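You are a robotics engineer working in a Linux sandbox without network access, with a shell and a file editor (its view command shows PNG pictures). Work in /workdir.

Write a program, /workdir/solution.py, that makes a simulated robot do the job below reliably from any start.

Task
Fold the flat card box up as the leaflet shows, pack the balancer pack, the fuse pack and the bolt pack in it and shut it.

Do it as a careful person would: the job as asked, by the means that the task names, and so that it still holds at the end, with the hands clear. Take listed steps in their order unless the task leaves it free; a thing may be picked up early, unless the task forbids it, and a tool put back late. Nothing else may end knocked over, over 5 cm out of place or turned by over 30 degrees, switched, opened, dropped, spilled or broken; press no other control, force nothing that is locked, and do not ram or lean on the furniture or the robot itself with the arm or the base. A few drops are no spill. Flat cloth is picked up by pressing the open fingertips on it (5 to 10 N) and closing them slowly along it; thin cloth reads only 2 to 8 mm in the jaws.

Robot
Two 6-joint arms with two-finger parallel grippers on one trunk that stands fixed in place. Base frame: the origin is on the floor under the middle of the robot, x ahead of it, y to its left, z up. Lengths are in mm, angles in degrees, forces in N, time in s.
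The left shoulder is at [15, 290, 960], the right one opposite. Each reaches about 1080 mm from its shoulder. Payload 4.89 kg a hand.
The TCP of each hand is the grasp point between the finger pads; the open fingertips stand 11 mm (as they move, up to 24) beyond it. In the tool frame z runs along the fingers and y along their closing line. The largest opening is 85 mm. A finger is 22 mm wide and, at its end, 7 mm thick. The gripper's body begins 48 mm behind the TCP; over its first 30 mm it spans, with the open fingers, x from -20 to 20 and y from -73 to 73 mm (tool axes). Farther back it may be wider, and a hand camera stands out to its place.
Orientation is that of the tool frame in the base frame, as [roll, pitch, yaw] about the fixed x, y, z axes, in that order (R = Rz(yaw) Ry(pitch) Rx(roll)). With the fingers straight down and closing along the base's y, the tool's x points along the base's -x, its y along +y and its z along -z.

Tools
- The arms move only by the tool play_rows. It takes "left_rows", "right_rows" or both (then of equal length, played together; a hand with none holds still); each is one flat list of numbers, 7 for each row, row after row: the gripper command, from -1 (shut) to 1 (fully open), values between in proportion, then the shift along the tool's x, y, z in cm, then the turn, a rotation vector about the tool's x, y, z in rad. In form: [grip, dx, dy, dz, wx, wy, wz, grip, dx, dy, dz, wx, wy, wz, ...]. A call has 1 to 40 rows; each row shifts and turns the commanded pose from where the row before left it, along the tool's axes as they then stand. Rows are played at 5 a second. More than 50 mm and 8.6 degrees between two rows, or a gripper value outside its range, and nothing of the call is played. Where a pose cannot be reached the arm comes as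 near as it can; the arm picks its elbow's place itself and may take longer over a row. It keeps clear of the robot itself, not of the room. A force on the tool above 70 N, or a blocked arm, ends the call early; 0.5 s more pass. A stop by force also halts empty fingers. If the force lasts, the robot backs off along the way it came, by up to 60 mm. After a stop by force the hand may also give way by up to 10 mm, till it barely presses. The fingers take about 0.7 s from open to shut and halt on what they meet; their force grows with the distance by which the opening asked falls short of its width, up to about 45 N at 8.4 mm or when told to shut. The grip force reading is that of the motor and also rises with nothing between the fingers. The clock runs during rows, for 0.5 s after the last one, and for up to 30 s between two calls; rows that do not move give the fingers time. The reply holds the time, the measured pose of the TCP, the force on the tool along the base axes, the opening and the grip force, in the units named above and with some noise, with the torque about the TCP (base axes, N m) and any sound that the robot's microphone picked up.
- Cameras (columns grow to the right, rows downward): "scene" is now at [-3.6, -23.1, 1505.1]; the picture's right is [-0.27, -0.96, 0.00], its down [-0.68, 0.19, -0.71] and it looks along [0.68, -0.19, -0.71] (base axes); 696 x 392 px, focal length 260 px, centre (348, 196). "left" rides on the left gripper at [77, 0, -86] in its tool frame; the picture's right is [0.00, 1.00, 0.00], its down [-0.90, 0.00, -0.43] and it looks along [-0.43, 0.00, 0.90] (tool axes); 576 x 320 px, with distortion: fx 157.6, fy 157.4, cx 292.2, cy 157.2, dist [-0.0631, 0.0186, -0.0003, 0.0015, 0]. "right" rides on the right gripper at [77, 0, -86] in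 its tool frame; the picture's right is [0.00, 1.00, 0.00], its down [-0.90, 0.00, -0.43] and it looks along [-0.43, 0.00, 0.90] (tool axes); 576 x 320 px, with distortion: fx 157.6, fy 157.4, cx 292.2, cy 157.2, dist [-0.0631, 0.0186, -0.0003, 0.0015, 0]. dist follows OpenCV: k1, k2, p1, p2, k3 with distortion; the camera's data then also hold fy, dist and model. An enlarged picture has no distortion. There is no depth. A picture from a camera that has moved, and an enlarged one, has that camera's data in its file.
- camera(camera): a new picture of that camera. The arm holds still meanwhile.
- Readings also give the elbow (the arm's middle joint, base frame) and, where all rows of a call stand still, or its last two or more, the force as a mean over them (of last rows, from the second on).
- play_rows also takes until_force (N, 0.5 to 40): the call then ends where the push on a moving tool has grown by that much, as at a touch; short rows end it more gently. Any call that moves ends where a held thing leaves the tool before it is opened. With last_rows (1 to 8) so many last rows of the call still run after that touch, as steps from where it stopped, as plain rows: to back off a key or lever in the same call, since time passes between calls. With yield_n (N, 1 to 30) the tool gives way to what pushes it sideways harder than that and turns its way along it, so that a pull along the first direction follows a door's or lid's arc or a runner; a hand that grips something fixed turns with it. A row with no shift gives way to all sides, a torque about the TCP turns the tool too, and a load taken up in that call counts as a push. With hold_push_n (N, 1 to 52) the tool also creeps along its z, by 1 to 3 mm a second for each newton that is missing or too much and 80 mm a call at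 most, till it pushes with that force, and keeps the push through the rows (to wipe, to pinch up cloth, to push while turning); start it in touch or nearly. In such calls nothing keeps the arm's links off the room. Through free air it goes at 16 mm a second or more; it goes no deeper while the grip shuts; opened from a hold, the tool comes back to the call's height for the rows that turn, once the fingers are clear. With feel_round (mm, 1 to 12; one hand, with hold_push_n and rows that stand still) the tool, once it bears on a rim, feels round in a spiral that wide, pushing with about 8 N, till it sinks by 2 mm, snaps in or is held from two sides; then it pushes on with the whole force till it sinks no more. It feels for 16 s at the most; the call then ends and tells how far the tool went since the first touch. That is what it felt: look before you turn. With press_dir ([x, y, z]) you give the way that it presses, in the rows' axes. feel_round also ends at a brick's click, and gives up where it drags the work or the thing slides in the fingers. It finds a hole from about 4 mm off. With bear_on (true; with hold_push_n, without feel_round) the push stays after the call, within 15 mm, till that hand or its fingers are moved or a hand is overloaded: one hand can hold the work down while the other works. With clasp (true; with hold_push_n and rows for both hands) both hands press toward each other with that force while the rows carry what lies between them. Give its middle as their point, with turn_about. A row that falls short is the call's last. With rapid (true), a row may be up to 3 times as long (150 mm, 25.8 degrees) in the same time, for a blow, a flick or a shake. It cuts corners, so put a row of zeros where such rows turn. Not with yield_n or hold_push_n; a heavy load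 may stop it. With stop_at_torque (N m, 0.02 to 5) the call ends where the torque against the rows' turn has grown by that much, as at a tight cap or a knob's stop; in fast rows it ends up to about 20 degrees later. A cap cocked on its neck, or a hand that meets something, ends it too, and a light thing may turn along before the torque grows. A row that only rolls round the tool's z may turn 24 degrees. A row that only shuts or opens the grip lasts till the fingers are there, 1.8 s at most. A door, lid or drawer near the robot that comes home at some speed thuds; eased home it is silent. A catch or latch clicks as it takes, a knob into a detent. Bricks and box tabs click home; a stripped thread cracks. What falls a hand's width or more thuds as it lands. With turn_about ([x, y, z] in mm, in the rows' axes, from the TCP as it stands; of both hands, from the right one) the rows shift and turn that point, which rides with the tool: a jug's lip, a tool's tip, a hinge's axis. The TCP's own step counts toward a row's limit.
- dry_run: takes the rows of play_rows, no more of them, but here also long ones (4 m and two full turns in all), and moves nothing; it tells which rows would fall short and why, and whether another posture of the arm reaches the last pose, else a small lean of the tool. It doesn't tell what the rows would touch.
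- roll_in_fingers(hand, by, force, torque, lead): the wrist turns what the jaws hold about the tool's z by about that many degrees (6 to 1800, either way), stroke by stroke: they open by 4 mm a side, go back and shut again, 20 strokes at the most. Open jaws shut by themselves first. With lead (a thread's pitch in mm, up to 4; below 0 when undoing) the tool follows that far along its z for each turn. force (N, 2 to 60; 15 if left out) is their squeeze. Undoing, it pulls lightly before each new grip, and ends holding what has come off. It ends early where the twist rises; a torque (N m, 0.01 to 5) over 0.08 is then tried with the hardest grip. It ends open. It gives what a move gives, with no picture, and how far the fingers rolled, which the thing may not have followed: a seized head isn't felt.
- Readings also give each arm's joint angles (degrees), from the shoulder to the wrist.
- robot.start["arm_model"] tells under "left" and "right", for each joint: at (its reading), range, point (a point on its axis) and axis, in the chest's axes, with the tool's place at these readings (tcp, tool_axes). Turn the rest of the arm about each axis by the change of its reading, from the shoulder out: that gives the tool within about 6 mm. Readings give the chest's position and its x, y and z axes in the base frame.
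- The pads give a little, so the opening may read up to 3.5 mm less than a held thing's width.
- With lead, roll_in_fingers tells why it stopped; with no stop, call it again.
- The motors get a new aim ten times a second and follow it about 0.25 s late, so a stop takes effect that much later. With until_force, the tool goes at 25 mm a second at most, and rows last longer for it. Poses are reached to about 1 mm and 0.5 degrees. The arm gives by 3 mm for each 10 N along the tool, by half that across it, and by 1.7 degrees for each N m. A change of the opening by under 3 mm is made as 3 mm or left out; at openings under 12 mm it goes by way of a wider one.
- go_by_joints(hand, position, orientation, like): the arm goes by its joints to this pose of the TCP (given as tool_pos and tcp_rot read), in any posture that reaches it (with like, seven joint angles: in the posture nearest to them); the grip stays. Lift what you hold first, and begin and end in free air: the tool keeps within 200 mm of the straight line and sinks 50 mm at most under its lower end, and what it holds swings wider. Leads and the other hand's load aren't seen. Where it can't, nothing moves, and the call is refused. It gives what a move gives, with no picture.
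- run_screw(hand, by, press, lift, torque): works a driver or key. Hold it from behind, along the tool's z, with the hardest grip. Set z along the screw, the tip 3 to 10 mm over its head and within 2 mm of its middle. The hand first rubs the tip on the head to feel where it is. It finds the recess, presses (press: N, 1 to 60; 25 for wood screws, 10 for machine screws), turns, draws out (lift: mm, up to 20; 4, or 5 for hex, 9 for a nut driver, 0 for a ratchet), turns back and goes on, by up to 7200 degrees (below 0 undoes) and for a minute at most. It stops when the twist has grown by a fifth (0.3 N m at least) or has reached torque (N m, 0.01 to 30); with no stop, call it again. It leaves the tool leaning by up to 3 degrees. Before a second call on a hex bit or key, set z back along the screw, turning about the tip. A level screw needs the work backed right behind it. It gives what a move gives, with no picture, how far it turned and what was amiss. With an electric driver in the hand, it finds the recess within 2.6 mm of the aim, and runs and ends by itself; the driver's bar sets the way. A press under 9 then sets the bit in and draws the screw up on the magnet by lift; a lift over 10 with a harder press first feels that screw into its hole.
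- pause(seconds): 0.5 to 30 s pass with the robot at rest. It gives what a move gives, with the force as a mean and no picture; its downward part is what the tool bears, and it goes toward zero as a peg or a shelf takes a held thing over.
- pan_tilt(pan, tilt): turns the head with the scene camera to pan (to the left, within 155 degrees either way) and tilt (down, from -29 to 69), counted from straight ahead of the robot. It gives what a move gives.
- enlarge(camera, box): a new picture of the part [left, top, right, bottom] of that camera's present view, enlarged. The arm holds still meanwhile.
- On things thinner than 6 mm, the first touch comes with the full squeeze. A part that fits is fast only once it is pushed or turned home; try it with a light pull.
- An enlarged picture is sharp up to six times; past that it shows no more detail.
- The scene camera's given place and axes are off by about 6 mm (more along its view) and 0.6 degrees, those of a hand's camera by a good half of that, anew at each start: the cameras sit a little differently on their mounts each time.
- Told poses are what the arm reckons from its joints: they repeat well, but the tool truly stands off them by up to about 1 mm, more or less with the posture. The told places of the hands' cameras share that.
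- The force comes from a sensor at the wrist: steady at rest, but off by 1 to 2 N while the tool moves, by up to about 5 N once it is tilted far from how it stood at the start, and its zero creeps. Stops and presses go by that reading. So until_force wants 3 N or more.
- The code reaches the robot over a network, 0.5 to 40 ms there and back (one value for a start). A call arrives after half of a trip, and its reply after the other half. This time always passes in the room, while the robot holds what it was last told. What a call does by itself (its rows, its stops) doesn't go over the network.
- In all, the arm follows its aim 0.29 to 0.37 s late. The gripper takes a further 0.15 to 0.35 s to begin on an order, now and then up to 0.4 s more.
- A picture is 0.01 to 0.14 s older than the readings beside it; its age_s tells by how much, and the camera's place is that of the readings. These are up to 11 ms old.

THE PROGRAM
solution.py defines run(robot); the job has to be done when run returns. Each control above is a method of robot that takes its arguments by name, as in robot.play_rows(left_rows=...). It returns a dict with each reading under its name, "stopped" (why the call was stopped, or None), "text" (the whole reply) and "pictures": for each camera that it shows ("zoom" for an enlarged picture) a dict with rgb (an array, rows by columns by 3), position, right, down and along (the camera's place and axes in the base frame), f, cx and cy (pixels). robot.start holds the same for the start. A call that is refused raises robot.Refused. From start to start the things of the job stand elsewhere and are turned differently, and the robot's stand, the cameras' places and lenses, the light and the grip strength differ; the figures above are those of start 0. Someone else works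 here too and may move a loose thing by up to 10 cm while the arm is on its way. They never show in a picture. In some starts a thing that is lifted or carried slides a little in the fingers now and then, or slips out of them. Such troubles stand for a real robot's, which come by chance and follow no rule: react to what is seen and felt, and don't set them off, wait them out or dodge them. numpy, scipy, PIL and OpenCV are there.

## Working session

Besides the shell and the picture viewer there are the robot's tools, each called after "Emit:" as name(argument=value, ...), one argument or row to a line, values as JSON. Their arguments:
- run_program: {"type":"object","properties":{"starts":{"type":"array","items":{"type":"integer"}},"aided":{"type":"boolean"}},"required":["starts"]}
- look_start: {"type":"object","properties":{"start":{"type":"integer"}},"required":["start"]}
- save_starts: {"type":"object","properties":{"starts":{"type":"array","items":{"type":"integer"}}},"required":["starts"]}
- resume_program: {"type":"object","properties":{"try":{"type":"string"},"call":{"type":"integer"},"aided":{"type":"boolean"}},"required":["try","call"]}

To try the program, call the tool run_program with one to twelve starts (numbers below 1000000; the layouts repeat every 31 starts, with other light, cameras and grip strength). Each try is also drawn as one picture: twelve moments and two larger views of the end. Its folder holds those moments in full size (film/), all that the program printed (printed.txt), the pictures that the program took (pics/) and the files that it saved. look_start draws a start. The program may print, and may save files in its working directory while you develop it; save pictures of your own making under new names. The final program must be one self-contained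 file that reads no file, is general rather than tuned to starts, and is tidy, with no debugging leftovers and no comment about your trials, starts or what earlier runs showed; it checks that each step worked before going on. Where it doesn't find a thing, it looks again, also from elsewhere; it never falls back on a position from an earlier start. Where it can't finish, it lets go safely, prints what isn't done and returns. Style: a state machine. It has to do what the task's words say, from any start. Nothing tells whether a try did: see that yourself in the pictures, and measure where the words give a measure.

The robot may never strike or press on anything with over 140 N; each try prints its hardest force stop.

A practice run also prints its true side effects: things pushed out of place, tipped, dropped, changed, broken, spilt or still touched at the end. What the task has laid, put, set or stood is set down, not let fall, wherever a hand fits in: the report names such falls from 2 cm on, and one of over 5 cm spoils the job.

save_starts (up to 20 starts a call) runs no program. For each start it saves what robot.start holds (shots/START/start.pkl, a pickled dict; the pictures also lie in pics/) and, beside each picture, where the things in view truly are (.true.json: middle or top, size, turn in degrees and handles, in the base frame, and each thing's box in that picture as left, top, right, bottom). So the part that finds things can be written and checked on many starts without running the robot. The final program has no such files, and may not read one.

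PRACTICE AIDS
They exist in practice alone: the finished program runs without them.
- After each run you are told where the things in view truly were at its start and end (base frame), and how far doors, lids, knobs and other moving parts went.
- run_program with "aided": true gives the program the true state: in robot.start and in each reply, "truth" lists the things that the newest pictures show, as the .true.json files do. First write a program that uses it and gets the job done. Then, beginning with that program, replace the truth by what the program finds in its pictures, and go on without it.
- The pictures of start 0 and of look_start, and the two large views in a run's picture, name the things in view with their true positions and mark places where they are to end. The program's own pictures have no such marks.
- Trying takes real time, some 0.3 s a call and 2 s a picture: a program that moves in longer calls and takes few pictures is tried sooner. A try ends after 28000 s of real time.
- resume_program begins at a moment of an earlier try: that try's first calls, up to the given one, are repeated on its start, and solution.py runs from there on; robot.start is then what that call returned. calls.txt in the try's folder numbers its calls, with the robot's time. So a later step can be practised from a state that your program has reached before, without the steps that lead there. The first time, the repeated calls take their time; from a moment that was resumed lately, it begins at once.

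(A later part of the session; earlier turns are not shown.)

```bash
            self.stand_clear(self.right if hand is self.left else self.left)
            for x, y, roll in stands:
                tip = self.box.to_base((x, y, 120))
                R = hand.lean_to_reach(tip, self.box.axes @ leaning(0, 0, roll), np.cross(tip - hand.shoulder, Z))
                self.arms.travel({hand: Pose(tip - R[:, 2] * tip_reach(0), R, FULL_GRIP)}, self.above(120))
                views.append(self.eyes[hand].look_at(self.box.corners(), 25))
                views[-1].learn_table_colour(self.round_about(self.box))
        self.stand_clear()
        seen = self.scene.look_at(self.box.corners(), 20)
        fit_box([seen], self.box)
        _, box = match(views[2], self.box, "card", 40, self.box.yaw + np.arange(-2, 3), 2)
        if fit_box(views, box, windows=(10, 7, 4, 2.5, 1.5, 1.5), calibrate=True) < 0.7:
            raise Trouble("the hands' pictures do not agree")
        self.scene.error[:3] += (box.origin - self.box.origin) @ seen.axes
        seen.correct()
        if fit_box([*views, seen], box, windows=(6, 4, 2.5, 1.5, 1.5, 1.5), calibrate=True) < 0.7:
            raise Trouble("the cameras' pictures do not agree")
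        self.box = box
        self.table = Table(self.look_over_table(), self.box, self.packs.values())

    # ------------------------------------------------------------ states: folding

    def pry(self, hand, lever, angle, preload=6):
        """Sets a fingertip on the table, wedges it against a flat panel's edge and lifts that."""
        length = lever.length
        self.arms.travel({hand: lever.at(length + 10, 7)}, self.above(115))
        if not self.arms.feel(hand, lever.at(length + 10, -10), 3.5):
            raise Trouble("the table is not to be felt")
        table_felt = Z * (hand.aim.p[2] - lever.at(length, -1).p[2])
        lever.hinge = lever.hinge + table_felt
        self.arms.move({hand: [lever.arc(0, length - preload)]}, step=4, still=2)
        way = [lever.arc(a, length - preload) for a in np.linspace(0, angle, int(angle / 5) + 1)]
        way += way[-1:] * 4 + [lever.arc(a, length - 3) for a in np.linspace(angle, 0.55 * angle, 5)]
        self.arms.move({hand: way + [lever.arc(angle / 2, length + 14)]})
        lever.hinge = lever.hinge - table_felt

    def crease(self, hand, pose_at, start, end):
        """Bends a crease well past its angle, holds it there and lets it spring back gently."""
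        self.arms.move({hand: [pose_at(a) for a in np.linspace(start, end, int((end - start) / 8) + 2)]},
                       step=12, still=SET_ROWS)
        self.arms.move({hand: [pose_at(a) for a in np.linspace(end, 0.55 * end - 20, 8)]})

    def fold_up(self, name, along, overbend):
        """Folds a side or a wing with the right hand. The near ones stand out over the table's edge."""
        hand, angle, near = self.right, self.box.angles[name], name.startswith("near")
        lever, lean = Lever(self.box, name, along, leaning(30)), 35 * near
        if not near and angle < 18:
            self.pry(hand, Lever(self.box, name, along - 20, leaning(30)), 58)
            angle, height = 24, 0
        else:
            height = 115
        first = lever.under(angle - 6, lean)
        self.arms.travel({hand: first._replace(p=first.p + self.box.axes @ lever.out * 16)}, self.above(height))
        self.crease(hand, lambda a: lever.under(a, lean), angle - 6, overbend)
        away = self.box.axes @ lever.out * 20
        self.arms.move({hand: [hand.shifted(away), hand.shifted(away + Z * 65)]})

    def fold_ear(self, hand, name, overbend):
        """Sweeps an upright fingertip round the end of a side, taking the ear with it."""
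        outward, onward = PANELS[PANELS[name].parent].out, PANELS[name].out
        hinge = outward * SIDE_X + onward * EAR_Y + Z * 16
        farthest = self.box.to_base(hinge + outward * 55 + onward * 42 + Z * 70)
        R = self.box.axes.T @ hand.lean_to_reach(farthest, self.box.axes @ leaning(0), np.cross(farthest - hand.shoulder, Z))
        tip = finger_points(0) - Z * tip_reach(0)
        tip = tip[tip[:, 2] > -7.5] @ R.T

        def pose_at(angle, gap=0):
            s, c = sin_cos(angle)
            normal = outward * c + onward * s
            point = hinge + (onward * c - outward * s) * 42 + normal * (HALF_CARD + gap - (tip @ normal).min())
            return self.box.pose(point, R, Z * tip_reach(0))

        self.arms.travel({hand: pose_at(0, 38 + 40 * abs(R[0, 2]))}, self.above(110))
        self.crease(hand, pose_at, 0, overbend)
        self.arms.move({hand: [hand.shifted(Z * 75)]})

    def fold_until(self, names, least, hand, fold):
        """Folds each panel, and again with more overbend while it springs back too far."""
        for extra in (0, 6, 12):
            short = [name for name in names if self.box.angles[name] < least]
            for name in short:
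                self.box.angles[name] = max(self.box.angles[name], 0.1)
                fold(name, extra)
            aside = Pose(self.box.to_base((30, PANELS[names[0]].hinge[1] - 170 * hand.side, 140)),
                         self.box.axes @ leaning(-15 * hand.side), 0)
            self.arms.travel({hand: aside}, self.above(115))
            self.look(dict.fromkeys(short, least + 5), names)
            if all(self.box.angles[name] >= least - extra / 3 for name in names):
                return
        raise Trouble(f"the {' and the '.join(names)} do not stay up")

    def fold_sides(self):
        names = ["near side", "far side"]
        self.look(check=names)
        self.hold(self.left, vec(0, -35, 3), leaning(-35), 40)
        self.fold_until(names, 76, self.right, lambda name, extra: self.fold_up(name, 35, 152 + extra / 2))

    def fold_back_ears(self):
        self.hold(self.left, vec(0, -35, 3), leaning(-35), 40)
        self.fold_until(["far back ear", "near back ear"], 90, self.right,
                        lambda name, extra: self.fold_ear(self.right, name, 164 + extra))

    def fold_front_ears(self):
        self.hand_over()
        self.fold_until(["far front ear", "near front ear"], 78, self.left,
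                        lambda name, extra: self.fold_ear(self.left, name, 148 + extra))

    def hand_over(self):
        """The right hand takes over holding the floor."""
        if self.right.bearing is None:
            self.release(self.left)
            self.arms.travel({self.left: Pose(self.box.to_base((20, -170, 130)), self.box.axes @ leaning(-10), 0)},
                             self.above(115))
            self.hold(self.right, vec(0, 50, 3), leaning(38), 35)

    def close_front(self):
        self.hand_over()
        if self.box.angles["front wall"] < 20:
            self.prebend_front()
        self.roll_front()
        self.lock_front()
        self.look({"near side": 89, "far side": 89, "near front ear": 90, "far front ear": 90}, ["front wall"])
        if self.box.angles["front wall"] < 78:
            self.look({"wall top": 35, "inner wall": 70}, ["front wall"])
            raise Trouble("the front wall sprang open again")
        self.box.angles.update(dict.fromkeys(("front wall", "wall top", "inner wall"), 90.0))

    def prebend_front(self):
        """Cracks the creases at the top of the front wall while the wall still lies flat."""
        for preload in (6, 8, 10):
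            lever = Lever(self.box, "inner wall", 0, leaning(0))
            lever.hinge, lever.length = lever.hinge + Y * 3.6, 57.5
            self.pry(self.left, lever, 80, preload)
            self.look({"wall top": 30, "inner wall": 5}, ["wall top"])
            if sum(self.box.angles[name] for name in ("front wall", "wall top", "inner wall")) > 22:
                return
        raise Trouble("the front wall's edge does not come up")

    def roll_front(self):
        """Raises the front wall, straddles it and closes the jaws, which rolls it over the ears."""
        hand, box = self.left, self.box
        upright = hand.lean_to_reach(box.to_base((0, -50, 40)), box.axes @ leaning(0), box.axes @ Y)
        tilt = box.axes.T @ upright @ leaning(0).T

        def inner(y, z, lean, grip=0, finger=-1):
            return box.pose(vec(0, y, z), tilt @ leaning(-lean), vec(0, finger * grip / 2, tip_reach(grip)), grip)

        def outer(y, z, lean, grip):
            return inner(y, z, lean, grip, 1)

        def round_hinge(angle, radius):
            s, c = sin_cos(angle)
            return FRONT_Y - radius * c, HALF_CARD + radius * s

        if box.angles["front wall"] < 20:
            way = [inner(-200, 40, 50), inner(-190, 14, 50)]
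            way += [inner(*round_hinge(a, np.interp(a, (10, 35), (88, 77))), np.interp(a, (40, 110), (50, 25)))
                    for a in np.linspace(10, 110, 20)]
            y, z = round_hinge(110, 77)
            way += [inner(y + grip / 8, z, 20, grip) for grip in np.linspace(0, 46, 8)]
        else:
            way = [outer(*round_hinge(a, 49), 105 - a, 46) for a in np.linspace(box.angles["front wall"] - 12, 85, 10)]
            self.arms.travel({hand: way[0]}, self.above(115))
        self.arms.move({hand: way}, step=10, still=2)
        self.arms.move({hand: [inner(-35, 66, 20, 46), inner(-33, 55, 20, 46), inner(-32, 36, 15, 46),
                               outer(-76, 20, 0, 46)]}, step=4, twist=3, still=1)
        self.arms.move({hand: [outer(-76, np.interp(grip, (16, 46), (12, 20)), 0, grip) for grip in np.linspace(46, 16, 11)]}, still=4)
        self.arms.move({hand: [outer(-76, 12, 0, grip) for grip in (13, 10)]}, still=3)
        self.box.angles.update(dict.fromkeys(("front wall", "wall top", "inner wall"), 90.0))

    def lock_front(self):
        """Presses on the rolled wall, while the left jaws keep it together, until its tabs click home."""
        left, right, R = self.left, self.right, leaning(60)
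        straddle = left.aim

        def pressing(y, z):
            return self.box.pose(vec(52, y, z), R, lowest_tip(R))

        self.arms.lift(right, 85)
        self.arms.move({right: [pressing(-20, 90), pressing(-70, RIM + 10)]}, step=25, still=1)
        right.sync()
        clicks = self.arms.clicks
        for grip, depth in ((7, 13), (3, 17), (0, 20)):
            self.arms.move({left: [straddle._replace(grip=grip)]}, still=5)
            self.arms.move({right: [pressing(-70, RIM - depth)]}, step=3, still=4)
            self.arms.move({right: [pressing(-70, RIM + 10)]}, step=10)
            if self.arms.clicks >= clicks + 2:
                break
        self.arms.move({left: [straddle._replace(grip=30)], right: [pressing(90, 120)]}, still=2)
        self.arms.move({left: [left.shifted(Z * 75), left.shifted(self.box.axes @ vec(0, -90, 100))]})

    def fold_lid_edges(self):
        self.bring_to(self.table.lid_place(self.box), {self.left: TRAY_HOLD, self.right: (vec(0, 210, 3), leaning(10))})
        self.arms.travel({self.right: Pose(self.box.to_base((100, 330, 130)), self.box.axes @ leaning(20), 0)}, self.above(115))
        self.hold(self.left, vec(0, 170, 3), leaning(-35), 40)
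        self.fold_until(["near wing", "far wing"], 88, self.right, lambda name, extra: self.fold_up(name, 31, 162 + extra))
        hand = self.right
        for bend in (100, 108, 116):
            if self.box.angles["flap"] > 43:
                return
            lever = Lever(self.box, "flap", 0, leaning(0))
            if self.box.angles["flap"] < 25:
                self.pry(hand, lever, 75, 7)
            else:
                self.arms.travel({hand: lever.arc(35, lever.length + 14)}, self.above(115))
            self.arms.move({hand: [lever.arc(15, lever.length + 10, 45)]})
            self.crease(hand, lambda a: lever.arc(a, 34, 45), 20, bend)
            self.arms.move({hand: [lever.arc(30, 70, 35), lever.at(70, 90, 20)]})
            self.look({"flap": 50}, ["flap"])
        raise Trouble("the flap does not stay bent")

    def raise_back_wall(self):
        """Lifts the lid by its overhanging edge, close to the back wall, so that only that crease bends."""
        hand, R = self.right, tool_axes((-0.78, -0.35, -0.5), X)
        self.hold(self.left, *TRAY_HOLD, 35)

        def pose_at(angle, gap=0):
            return self.box.bent({"back wall": angle, "lid": min(angle / 3, 8)}).touching("lid", 70, 76, R, gap)

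        if self.box.angles["back wall"] < 30:
            first = pose_at(0, 6)
            outside = self.box.axes @ X * 45
            self.arms.travel({hand: first._replace(p=first.p + outside)}, self.above(115))
            self.arms.move({hand: [first] + [pose_at(a) for a in np.linspace(0, 91, 20)]}, step=20, still=SET_ROWS)
            self.arms.move({hand: [pose_at(a) for a in np.linspace(91, 28, 10)]}, step=25)
            self.arms.move({hand: [hand.shifted(outside * 2), hand.shifted(self.box.axes @ vec(130, 130, 60))]})
            self.look({"back wall": 45, "lid": 3}, ["back wall"])
        if self.box.angles["back wall"] < 30:
            raise Trouble("the back wall does not stay up")
        self.bring_to(self.table.packing_place(self.box), {self.left: TRAY_HOLD})

    # ------------------------------------------------------------ states: packing

    def carry(self, pack, grasp, place):
        """Takes a pack to a place. If it has been moved or slips, it only finds out where it is now."""
        hand, name = grasp.hand, pack.name
        self.stand_clear(self.right if hand is self.left else self.left)
        self.go(hand, grasp_pose(pack, grasp, grasp.opening, HOVER))
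        seen = self.spot(hand, pack, 25)
        if seen and seen.size == pack.size and np.linalg.norm(seen.origin - pack.origin) < 28:
            change = wrap(seen.yaw - pack.yaw, 180)
            self.packs[name] = pack = seen.placed(seen.origin, pack.yaw + change)
            if not self.planner(pack).fits(pack, grasp, grasp.opening):
                return
            if self.pick_up(pack, grasp) and self.set_down(pack, grasp, place):
                pack = place
        else:
            pack = seen or pack
        self.arms.move({hand: [hand.shifted(Z * max(0, self.above(105) - hand.aim.p[2]))]}, still=1)
        self.find_again(hand, pack)

    def pick_up(self, pack, grasp):
        hand, pose = grasp.hand, grasp_pose(pack, grasp)
        self.arms.move({hand: [grasp_pose(pack, grasp, grasp.opening, 20)]}, step=15, still=1)
        if self.arms.feel(hand, grasp_pose(pack, grasp, grasp.opening), 6, step=5):
            return False
        self.arms.move({hand: [pose._replace(grip=pose.grip - SQUEEZE)]}, still=4)
        hand.loaded = abs(hand.width - pose.grip) < SQUEEZE - 1.2
        if not hand.loaded:
            self.arms.move({hand: [grasp_pose(pack, grasp, grasp.opening)]}, still=3)
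        return hand.loaded

    def set_down(self, pack, grasp, place):
        hand = grasp.hand
        start, goal = (grasp_pose(where, grasp, -SQUEEZE) for where in (pack, place))
        way = self.planner(pack).way(hand, start, goal, pack)
        if not way:
            raise Trouble(f"there is no clear way for the {pack.name} pack")
        try:
            self.arms.move({hand: way}, step=25, still=2)
            over = place.placed(place.origin + way[-1].p - goal.p, place.yaw)
            held = hand.width > goal.grip + 1 and (self.spot(hand, over, 25) or over)
            if not held:
                raise Slipped
            untwist = turn(Z, wrap(place.yaw - held.yaw, 180))
            goal = Pose(place.origin + untwist @ (hand.p - held.origin), untwist @ goal.R, goal.grip)
            hand.sync()
            self.arms.move({hand: [goal._replace(p=vec(*goal.p[:2], hand.p[2])), goal._replace(p=goal.p + Z * 22)]}, step=20)
            self.arms.feel(hand, goal._replace(p=goal.p - Z * 4), 4, step=3)
        except Slipped:
            hand.loaded = False
            return False
        hand.loaded = False
        self.arms.move({hand: [hand.gripping(goal.grip + SQUEEZE + 6)]}, still=3)
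        return True

    def find_again(self, hand, pack):
        """Finds a pack: where it should be, else anywhere on the table, else in the box."""
        found = self.spot(hand, pack, 40)
        if not found:
            self.stand_clear()
            view = self.scene.look_at(self.table_corners, 30)
            middle, reach = self.table_corners.mean(0), np.ptp(self.table_corners, axis=0)[:2] / 2 + 20
            found = find_pack(view, pack.placed(middle, 0), reach) or self.look_into_box().get(pack.name)
        if not found:
            raise Trouble(f"the {pack.name} pack is not to be seen")
        self.packs[pack.name] = found

    def look_into_box(self):
        hand, tip = self.left, self.box.to_base((-20, -10, 110))
        self.stand_clear(self.right)
        R = hand.lean_to_reach(tip, self.box.axes @ leaning(0), np.cross(tip - hand.shoulder, Z))
        self.go(hand, Pose(tip - R[:, 2] * tip_reach(0), R, FULL_GRIP))
        view = self.eyes[hand].look_at(self.box.shapes()[0], 15)
        return {name: find_pack(view, Pack(name, self.box.to_base(Z * 3), 0), 80) for name in PACK_SIZES}

    def park(self, pack, keep_off):
        """Moves a pack to a free place on the table, if there is one."""
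        planner = self.planner(pack)
        near = self.table.packing_place(self.box).to_base((0, -100, 0))
        plan = planner.transfer(self.arms.hands, pack, planner.free_places(pack, keep_off, near))
        if plan:
            self.carry(pack, *plan)
        return bool(plan)

    def is_packed(self, pack):
        """Whether it lies flat on the box's floor, clear of where the wings and the flap come in."""
        corners = self.box.to_own(pack.corners())
        return pack.size == PACK_SIZES[pack.name] and (np.abs(corners[:, :2] - (0, 4)) < (80, 58)).all()

    def pack(self):
        """The balancer pack goes in the middle and the others beside it, all lying front to back."""
        for _ in range(14):
            self.look()
            waiting = [pack for pack in self.packs.values() if not self.is_packed(pack)]
            if not waiting:
                inside = self.look_into_box()
                for name, pack in inside.items():
                    if pack:
                        self.packs[name] = pack
                    else:
                        self.find_again(self.left, self.packs[name])
                if all(pack and self.is_packed(pack) for pack in inside.values()):
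                    return
            elif not any(self.stow(pack) for pack in waiting):
                keep_off = self.table.grid.distance(self.table.grid.cover(self.box.shapes())) < 35
                if not any(self.park(pack, keep_off) for pack in waiting):
                    raise Trouble(f"no hand gets at the {waiting[0].name} pack")
        raise Trouble("the packs do not come to lie in the box")

    def stow(self, pack):
        planner = self.planner(pack)
        slots = [pack.placed(self.box.to_base((x, -1, 3)), self.box.yaw + yaw)
                 for x in ((0,) if pack.name == "balancer" else (-52, 52)) for yaw in (90, -90)]
        slots = [slot for slot in slots if all(np.linalg.norm(slot.origin - other.origin) > 42 for other in planner.others)]
        plan = planner.transfer(self.arms.hands, pack, slots)
        if plan:
            self.carry(pack, *plan)
        return bool(plan)

    # ------------------------------------------------------------ states: shutting

    def shut(self):
        self.stand_clear(self.right)
        self.tip_lid_over()
        self.tuck_flap()
        self.arms.move({self.right: [self.on_lid(a) for a in np.linspace(77, 92, 8)]}, still=SET_ROWS)
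        self.arms.move({self.right: [self.right.shifted(self.box.axes @ shift) for shift in (vec(0, 6, 10), vec(0, 60, 150))]}, step=25)
        self.stand_clear()
        self.look({"back wall": 88, "lid": 92, "flap": 88})
        if abs(self.box.angles["back wall"] + self.box.angles["lid"] - 180) > 5:
            raise Trouble("the lid does not stay down")

    def tip_lid_over(self):
        """Pushes the back wall upright and the lid over the box, while the left hand holds the front."""
        left, right = self.left, self.right
        self.hold(left, vec(0, -71, RIM), leaning(-55), 35)

        def pose_at(wall, lid, lean, grip=0, gap=0):
            return self.box.bent({"back wall": wall, "lid": lid}).touching("lid", 82, 0, leaning(lean), gap, grip, 1)

        wall, lid = self.box.angles["back wall"], self.box.angles["lid"]
        first = pose_at(wall, lid, 72, gap=22)
        self.arms.travel({right: first._replace(p=first.p + self.box.axes @ X * 170)}, 0)
        way = [first] + [pose_at(*state) for state in np.linspace((wall, lid, 72), (89, max(lid, 9), 61), 12)]
        way += [pose_at(89, a, np.interp(a, (9, 60), (61, 30)), np.interp(a, (9, 35), (0, FULL_GRIP)))
                for a in np.linspace(max(lid, 9), 55, 13)]
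        self.arms.move({right: way}, step=25, still=2)
        self.arms.lift(left, 24)
        self.arms.move({left: [left.shifted(self.box.axes @ vec(0, -85, 10))], right: [way[-1]]}, step=20)
        self.arms.move({right: [self.on_lid(a) for a in (58, 61, 64)]}, still=2)
        self.look({"back wall": 89, "lid": 64, "flap": self.box.angles["flap"]})

    def on_lid(self, angle):
        """The right hand wide open, one fingertip behind the back wall and the other on the lid."""
        s, c = sin_cos(90 - angle)
        lean = 90 - angle + math.degrees(math.asin((HALF_CARD + 14.5 * c - s) / FULL_GRIP))
        return self.box.pose(vec(0, BACK_Y + 1, 42), leaning(lean), vec(0, -FULL_GRIP / 2, tip_reach(FULL_GRIP)), FULL_GRIP)

    def tuck_flap(self):
        """The left fingertip bends the flap's edge in past the front wall and guides it down like a shoehorn."""
        left, right, R = self.left, self.right, leaning(-5, 0, -90)
        R = self.box.axes.T @ left.lean_to_reach(self.box.to_base((0, -70, 70)), self.box.axes @ R, self.box.axes @ Y)

        def horn(y, z):
            return self.box.pose(vec(0, y, z), R, vec(-PAD_HALF_WIDTH, 0, tip_reach(0)))

        def flap_edge(angle):
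            return self.box.to_own(self.box.bent({"flap": angle}).shapes()[NAMES.index("flap")][1])[1:]

        edges = [flap_edge(a) for a in np.arange(self.box.angles["flap"], 125, 5)]
        way = [horn(y - 2, max(z - 15, RIM + 3)) for y, z in edges if y < -60]
        way.append(horn(-60, RIM + 3))
        self.arms.travel({left: horn(edges[0][0] - 35, edges[0][1] - 15)}, 0)
        self.arms.move({left: way, right: [self.on_lid(65)]}, step=4, still=2)
        self.arms.move({left: way[-1:], right: [self.on_lid(a) for a in (69, 73, 75, 77)]}, step=3, still=2)
        jammed = right.force[2] > 12
        self.arms.move({left: [horn(-90, RIM + 6), horn(-140, 110)], right: [right.aim]}, step=12)
        if jammed:
            raise Trouble("the flap caught on the front wall")


def run(robot):
    Job(robot).run()
E
python3 - <<'E'
s=open('/workdir/src/1_base.py').read()
s=s.replace('''    """A step did not work out."""
''','''    """A step did not work out."""


class Slipped(Trouble):
    """What a hand carried has left it."""
''')
s=s.replace("        self.bearing = None\n        self.read","        self.bearing = None\n        self.loaded = False\n        self.read")
s=s.replace("still=0, carrying=False):","still=0):").replace('''if carrying or "left the tool" not in stopped:''','''if "left the tool" not in stopped:''')
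s=s.replace('''        return reply["stopped"]
''','''        if "left the tool" in (reply["stopped"] or "") and any(hand.loaded for hand in paths):
            raise Slipped(reply["stopped"])
        return reply["stopped"]
''')
s=s.replace('''        stopped = self.play({hand: subdivide(hand.aim, [pose], step, 8)[:40]}, until_force=force)
        if stopped and "left the tool" in stopped:
            raise Trouble(stopped)
        return bool(stopped)
''','''        return bool(self.play({hand: subdivide(hand.aim, [pose], step, 8)[:40]}, until_force=force))
''')
open('/workdir/src/1_base.py','w').write(s)
E
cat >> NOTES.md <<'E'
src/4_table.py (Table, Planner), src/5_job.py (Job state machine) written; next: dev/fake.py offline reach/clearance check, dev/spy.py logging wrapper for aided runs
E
wc -l src/*
```

```text
  267 src/1_base.py
  144 src/2_model.py
  280 src/3_vision.py
  134 src/4_table.py
  694 src/5_job.py
 1519 total
```

```bash
cd /workdir && ls && wc -l src/* && cat src/1_base.py
```

```text
dev
mont.py
ortho.py
pics
pr.sh
runs
shots
solution.py
src
start0
v
  267 src/1_base.py
  144 src/2_model.py
  280 src/3_vision.py
  134 src/4_table.py
  694 src/5_job.py
 1519 total
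"""Folds the flat card box, packs the three packs in it and shuts it.

Lengths are in mm, angles in degrees, forces in N. The box's own frame has its origin on the
table under the middle of the floor, x toward the robot (once the box is laid out), y toward
the lid and z up.
"""
import math
from collections import Counter, namedtuple
from itertools import islice

import cv2
import numpy as np
from scipy.spatial import ConvexHull
from scipy.spatial.transform import Rotation
from scipy.stats import siegelslopes

X, Y, Z = np.eye(3)


class Trouble(Exception):
    """A step did not work out."""


class Slipped(Trouble):
    """What a hand carried has left it."""


# ---------------------------------------------------------------- geometry

def vec(*values):
    return np.array(values, float)


def unit(v):
    return np.asarray(v, float) / np.linalg.norm(v)


def sin_cos(angle):
    return math.sin(math.radians(angle)), math.cos(math.radians(angle))


def wrap(angle, period=360):
    return (angle + period / 2) % period - period / 2


def turn(axis, angle):
    x, y, z = unit(axis)
    s, c = sin_cos(angle)
    K = np.array([[0, -z, y], [z, 0, -x], [-y, x, 0]])
    return np.eye(3) + s * K + (1 - c) * K @ K


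def tool_axes(along, camera):
    """Orientation with the fingers along one direction and the camera toward another."""
    z = unit(along)
    x = unit(camera - z * (camera @ z))
    return np.c_[x, np.cross(z, x), z]


def leaning(toward_y, toward_x=0, roll=0):
    """Fingers down with the camera toward x, then rolled, and the hand's body leant over."""
    return turn(Y, toward_x) @ turn(X, -toward_y) @ turn(Z, roll) @ tool_axes(-Z, X)


# ---------------------------------------------------------------- the arms

Pose = namedtuple("Pose", "p R grip")

FULL_GRIP = 85
PAD_HALF_WIDTH = 11
PAD_THICKNESS = 6.5
STRETCH_LIMIT = 803          # shoulder to first wrist joint; the straight arm has 817
ROLL_LIMIT = 166


def tip_reach(grip):
    """How far the fingertips stand beyond the TCP."""
    return math.sqrt(57.5 ** 2 - (grip / 2 - 5.6) ** 2) - 33.2


def lowest_tip(R, grip=0):
    """The point of the fingertips that meets a level top first, in tool axes."""
    corners = np.array([(x * PAD_HALF_WIDTH, y * (grip / 2 + PAD_THICKNESS), tip_reach(grip))
                        for x in (-1, 1) for y in (-1, 1)])
    height = corners @ R[2]
    return corners[height < height.min() + 0.5].mean(0)


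def finger_points(grip):
    """Points along the outer edges of both fingers, in tool axes."""
    tip, half = tip_reach(grip), grip / 2
    lines = [[(11, half + 6.5, tip), (11, half + 6.5, tip - 36)],
             [(11, half, tip), (11, half, tip - 36)],
             [(7, half + 12.5, tip - 7), (7, half + 30, tip - 44), (6, 62, -65)],
             [(19.5, half + 8, tip - 44), (19.5, 20, -90)]]
    quarter = np.concatenate([np.linspace(a, b, 19) for line in lines for a, b in zip(line, line[1:])])
    return np.concatenate([quarter * (x, y, 1) for x in (-1, 1) for y in (-1, 1)])


def hand_points(grip):
    """The fingers, the palm, the wrist, the camera and the box opposite it, in tool axes."""
    rings = [(radius * c, radius * s, z) for radius, z in ((38, -100), (38, -135), (42, -170), (60, -205), (60, -280))
             for s, c in map(sin_cos, range(0, 360, 20))]
    blocks = [(x, y, z) for x in (*range(-57, -35, 6), *range(42, 103, 6)) for y in (-17, 0, 17) for z in (-123, -81)]
    return np.concatenate([finger_points(grip), rings, blocks])


class Hand:
    """One arm: its readings, where it is aimed and what it can reach."""

    def __init__(self, name, reply):
        self.name = name
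        self.side = 1 if name == "left" else -1
        self.shoulder = vec(60, 420 * self.side, 960)
        self.bearing = None
        self.loaded = False
        self.read(reply)
        self.aim = Pose(self.p, self.R, min(self.width, FULL_GRIP))

    def read(self, reply):
        self.p = vec(*reply[self.name + "_tool_pos"])
        self.R = Rotation.from_euler("xyz", reply[self.name + "_tcp_rot"], degrees=True).as_matrix()
        self.force = vec(*reply[self.name + "_ft_force"])
        self.width = reply[self.name + "_gripper_width"]

    def sync(self):
        self.aim = Pose(self.p, self.R, self.aim.grip)

    def shifted(self, shift):
        return self.aim._replace(p=self.aim.p + shift)

    def gripping(self, grip):
        return self.aim._replace(grip=grip)

    def posture(self, p, R):
        """The arm's stretch and the last joint's roll at a pose."""
        wrist = p - 242 * R[:, 2] - self.shoulder
        swing = math.atan2(wrist[1], wrist[0]) + self.side * math.asin(134 / max(134, math.hypot(*wrist[:2])))
        s, c = math.sin(swing), math.cos(swing)
        ahead = R[0, 2] * c + R[1, 2] * s
        link = unit((-R[2, 2] * c, -R[2, 2] * s, ahead))
        joint = wrist - 100 * link
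        stretch = math.hypot(joint[0] * c + joint[1] * s, joint[2])
        return stretch, math.degrees(math.atan2(link @ R[:, 1], -link @ R[:, 0]))

    def reaches(self, pose):
        stretch, roll = self.posture(pose.p, pose.R)
        return stretch < STRETCH_LIMIT + 5 and abs(roll) < ROLL_LIMIT

    def lean_to_reach(self, tip, R, axis):
        """R, turned about the axis as far as it takes to get the fingertips to a point."""
        for angle in range(45):
            leant = turn(axis, angle) @ R
            if self.posture(tip - tip_reach(0) * leant[:, 2], leant)[0] < STRETCH_LIMIT - 5:
                return leant
        raise Trouble(f"the {self.name} hand does not reach the box")

    def sweep(self, start, goal, count=12):
        """Poses along a line; the hand rolls the way round that its last joint allows."""
        def split(R):
            axis = np.cross(-Z, R[:, 2])
            tilt = axis * math.acos(min(1, -R[2, 2])) / max(np.linalg.norm(axis), 1e-9)
            camera = Rotation.from_rotvec(-tilt).apply(R[:, 0])
            return tilt, math.degrees(math.atan2(camera[1], camera[0]))

        (tilt0, roll0), (tilt1, roll1) = split(start.R), split(goal.R)
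        joint = self.posture(start.p, start.R)[1] - self.posture(goal.p, goal.R)[1]
        roll = joint + wrap(roll1 - roll0 - joint)
        tilt1 = turn(Z, -roll) @ tilt1
        return [Pose(start.p + (goal.p - start.p) * t,
                     turn(Z, roll * t) @ Rotation.from_rotvec(tilt0 + (tilt1 - tilt0) * t).as_matrix()
                     @ leaning(0, 0, roll0), goal.grip) for t in np.linspace(0, 1, count + 1)[1:]]


def steps_between(start, goal, step, twist):
    angle = np.degrees(Rotation.from_matrix(start.R.T @ goal.R).magnitude())
    return max(1, math.ceil(max(np.linalg.norm(goal.p - start.p) / step, angle / twist)))


def subdivide(start, way, step, twist):
    poses = []
    for goal in way:
        count = steps_between(start, goal, step, twist)
        spin = Rotation.from_matrix(start.R.T @ goal.R).as_rotvec()
        poses += [Pose(start.p + (goal.p - start.p) * t, start.R @ Rotation.from_rotvec(spin * t).as_matrix(),
                       goal.grip) for t in np.linspace(0, 1, count + 1)[1:]]
        start = goal
    return poses


class Arms:
    """Turns ways through poses into rows and keeps the hands' readings up to date."""

    def __init__(self, robot):
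        self.robot = robot
        self.left, self.right = self.hands = Hand("left", robot.start), Hand("right", robot.start)
        self.clicks = 0

    def play(self, paths, **options):
        """One call of play_rows; gives the reason if it was stopped."""
        for hand, path in paths.items():
            rows = []
            for pose in path:
                rows += [2 * pose.grip / FULL_GRIP - 1, *(hand.aim.R.T @ (pose.p - hand.aim.p) / 10),
                         *Rotation.from_matrix(hand.aim.R.T @ pose.R).as_rotvec()]
                hand.aim = pose
            options[hand.name + "_rows"] = [float(value) for value in rows]
        reply = self.robot.play_rows(**options)
        self.clicks += str(reply.get("heard", "")).count("click")
        for hand in self.hands:
            hand.read(reply)
            if reply["stopped"] or hand not in paths:
                hand.sync()
        if "left the tool" in (reply["stopped"] or "") and any(hand.loaded for hand in paths):
            raise Slipped(reply["stopped"])
        return reply["stopped"]

    def move(self, ways, step=40, twist=8, still=0):
        """Takes each hand through its poses, then rests there for so many rows."""
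        for _ in range(4):
            paths = {hand: subdivide(hand.aim, way, step, twist) for hand, way in ways.items()}
            length = max(map(len, paths.values())) + still
            paths = {hand: path + path[-1:] * (length - len(path)) for hand, path in paths.items()}
            for first in range(0, length, 40):
                stopped = self.play({hand: path[first:first + 40] for hand, path in paths.items()})
                if stopped:
                    break
            else:
                return
            if "left the tool" not in stopped:
                break
            misses = sum(np.linalg.norm([pose.p - hand.p for pose in path[first:first + 40]], axis=1)
                         for hand, path in paths.items())
            ways = {hand: path[first + int(np.argmin(misses)):] for hand, path in paths.items()}
            still = 0
        raise Trouble(stopped)

    def feel(self, hand, pose, force, step=2):
        """Goes slowly toward a pose; tells whether it touched something on the way."""
        return bool(self.play({hand: subdivide(hand.aim, [pose], step, 8)[:40]}, until_force=force))

    def travel(self, goals, height):
        """Takes hands up to a height, across, and down to their goals."""
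        ways = {}
        for hand, goal in goals.items():
            start, end = (pose._replace(p=vec(*pose.p[:2], max(pose.p[2], height))) for pose in (hand.aim, goal))
            ways[hand] = [start, *hand.sweep(start, end, steps_between(start, end, 45, 7.5)), goal]
        self.move(ways, step=46, still=2)
        for hand, goal in goals.items():
            hand.sync()
            if np.linalg.norm(hand.p - goal.p) > 15:
                raise Trouble(f"the {hand.name} hand fell short of its goal")

    def bear(self, hand, force, place):
        """Presses straight down and keeps on pressing while the other hand works."""
        hand.bearing = place
        self.play({hand: [hand.aim] * 3}, hold_push_n=force, bear_on=True, press_dir=list(map(float, -hand.aim.R[2])))
        hand.sync()
        if hand.force[2] < force / 3:
            raise Trouble(f"the {hand.name} hand found nothing to hold down")

    def lift(self, hand, by):
        """Goes straight up, off whatever the hand presses on."""
        hand.sync()
        hand.bearing = None
        self.move({hand: [hand.shifted(Z * by)]}, step=25, still=2)
        hand.sync()
```

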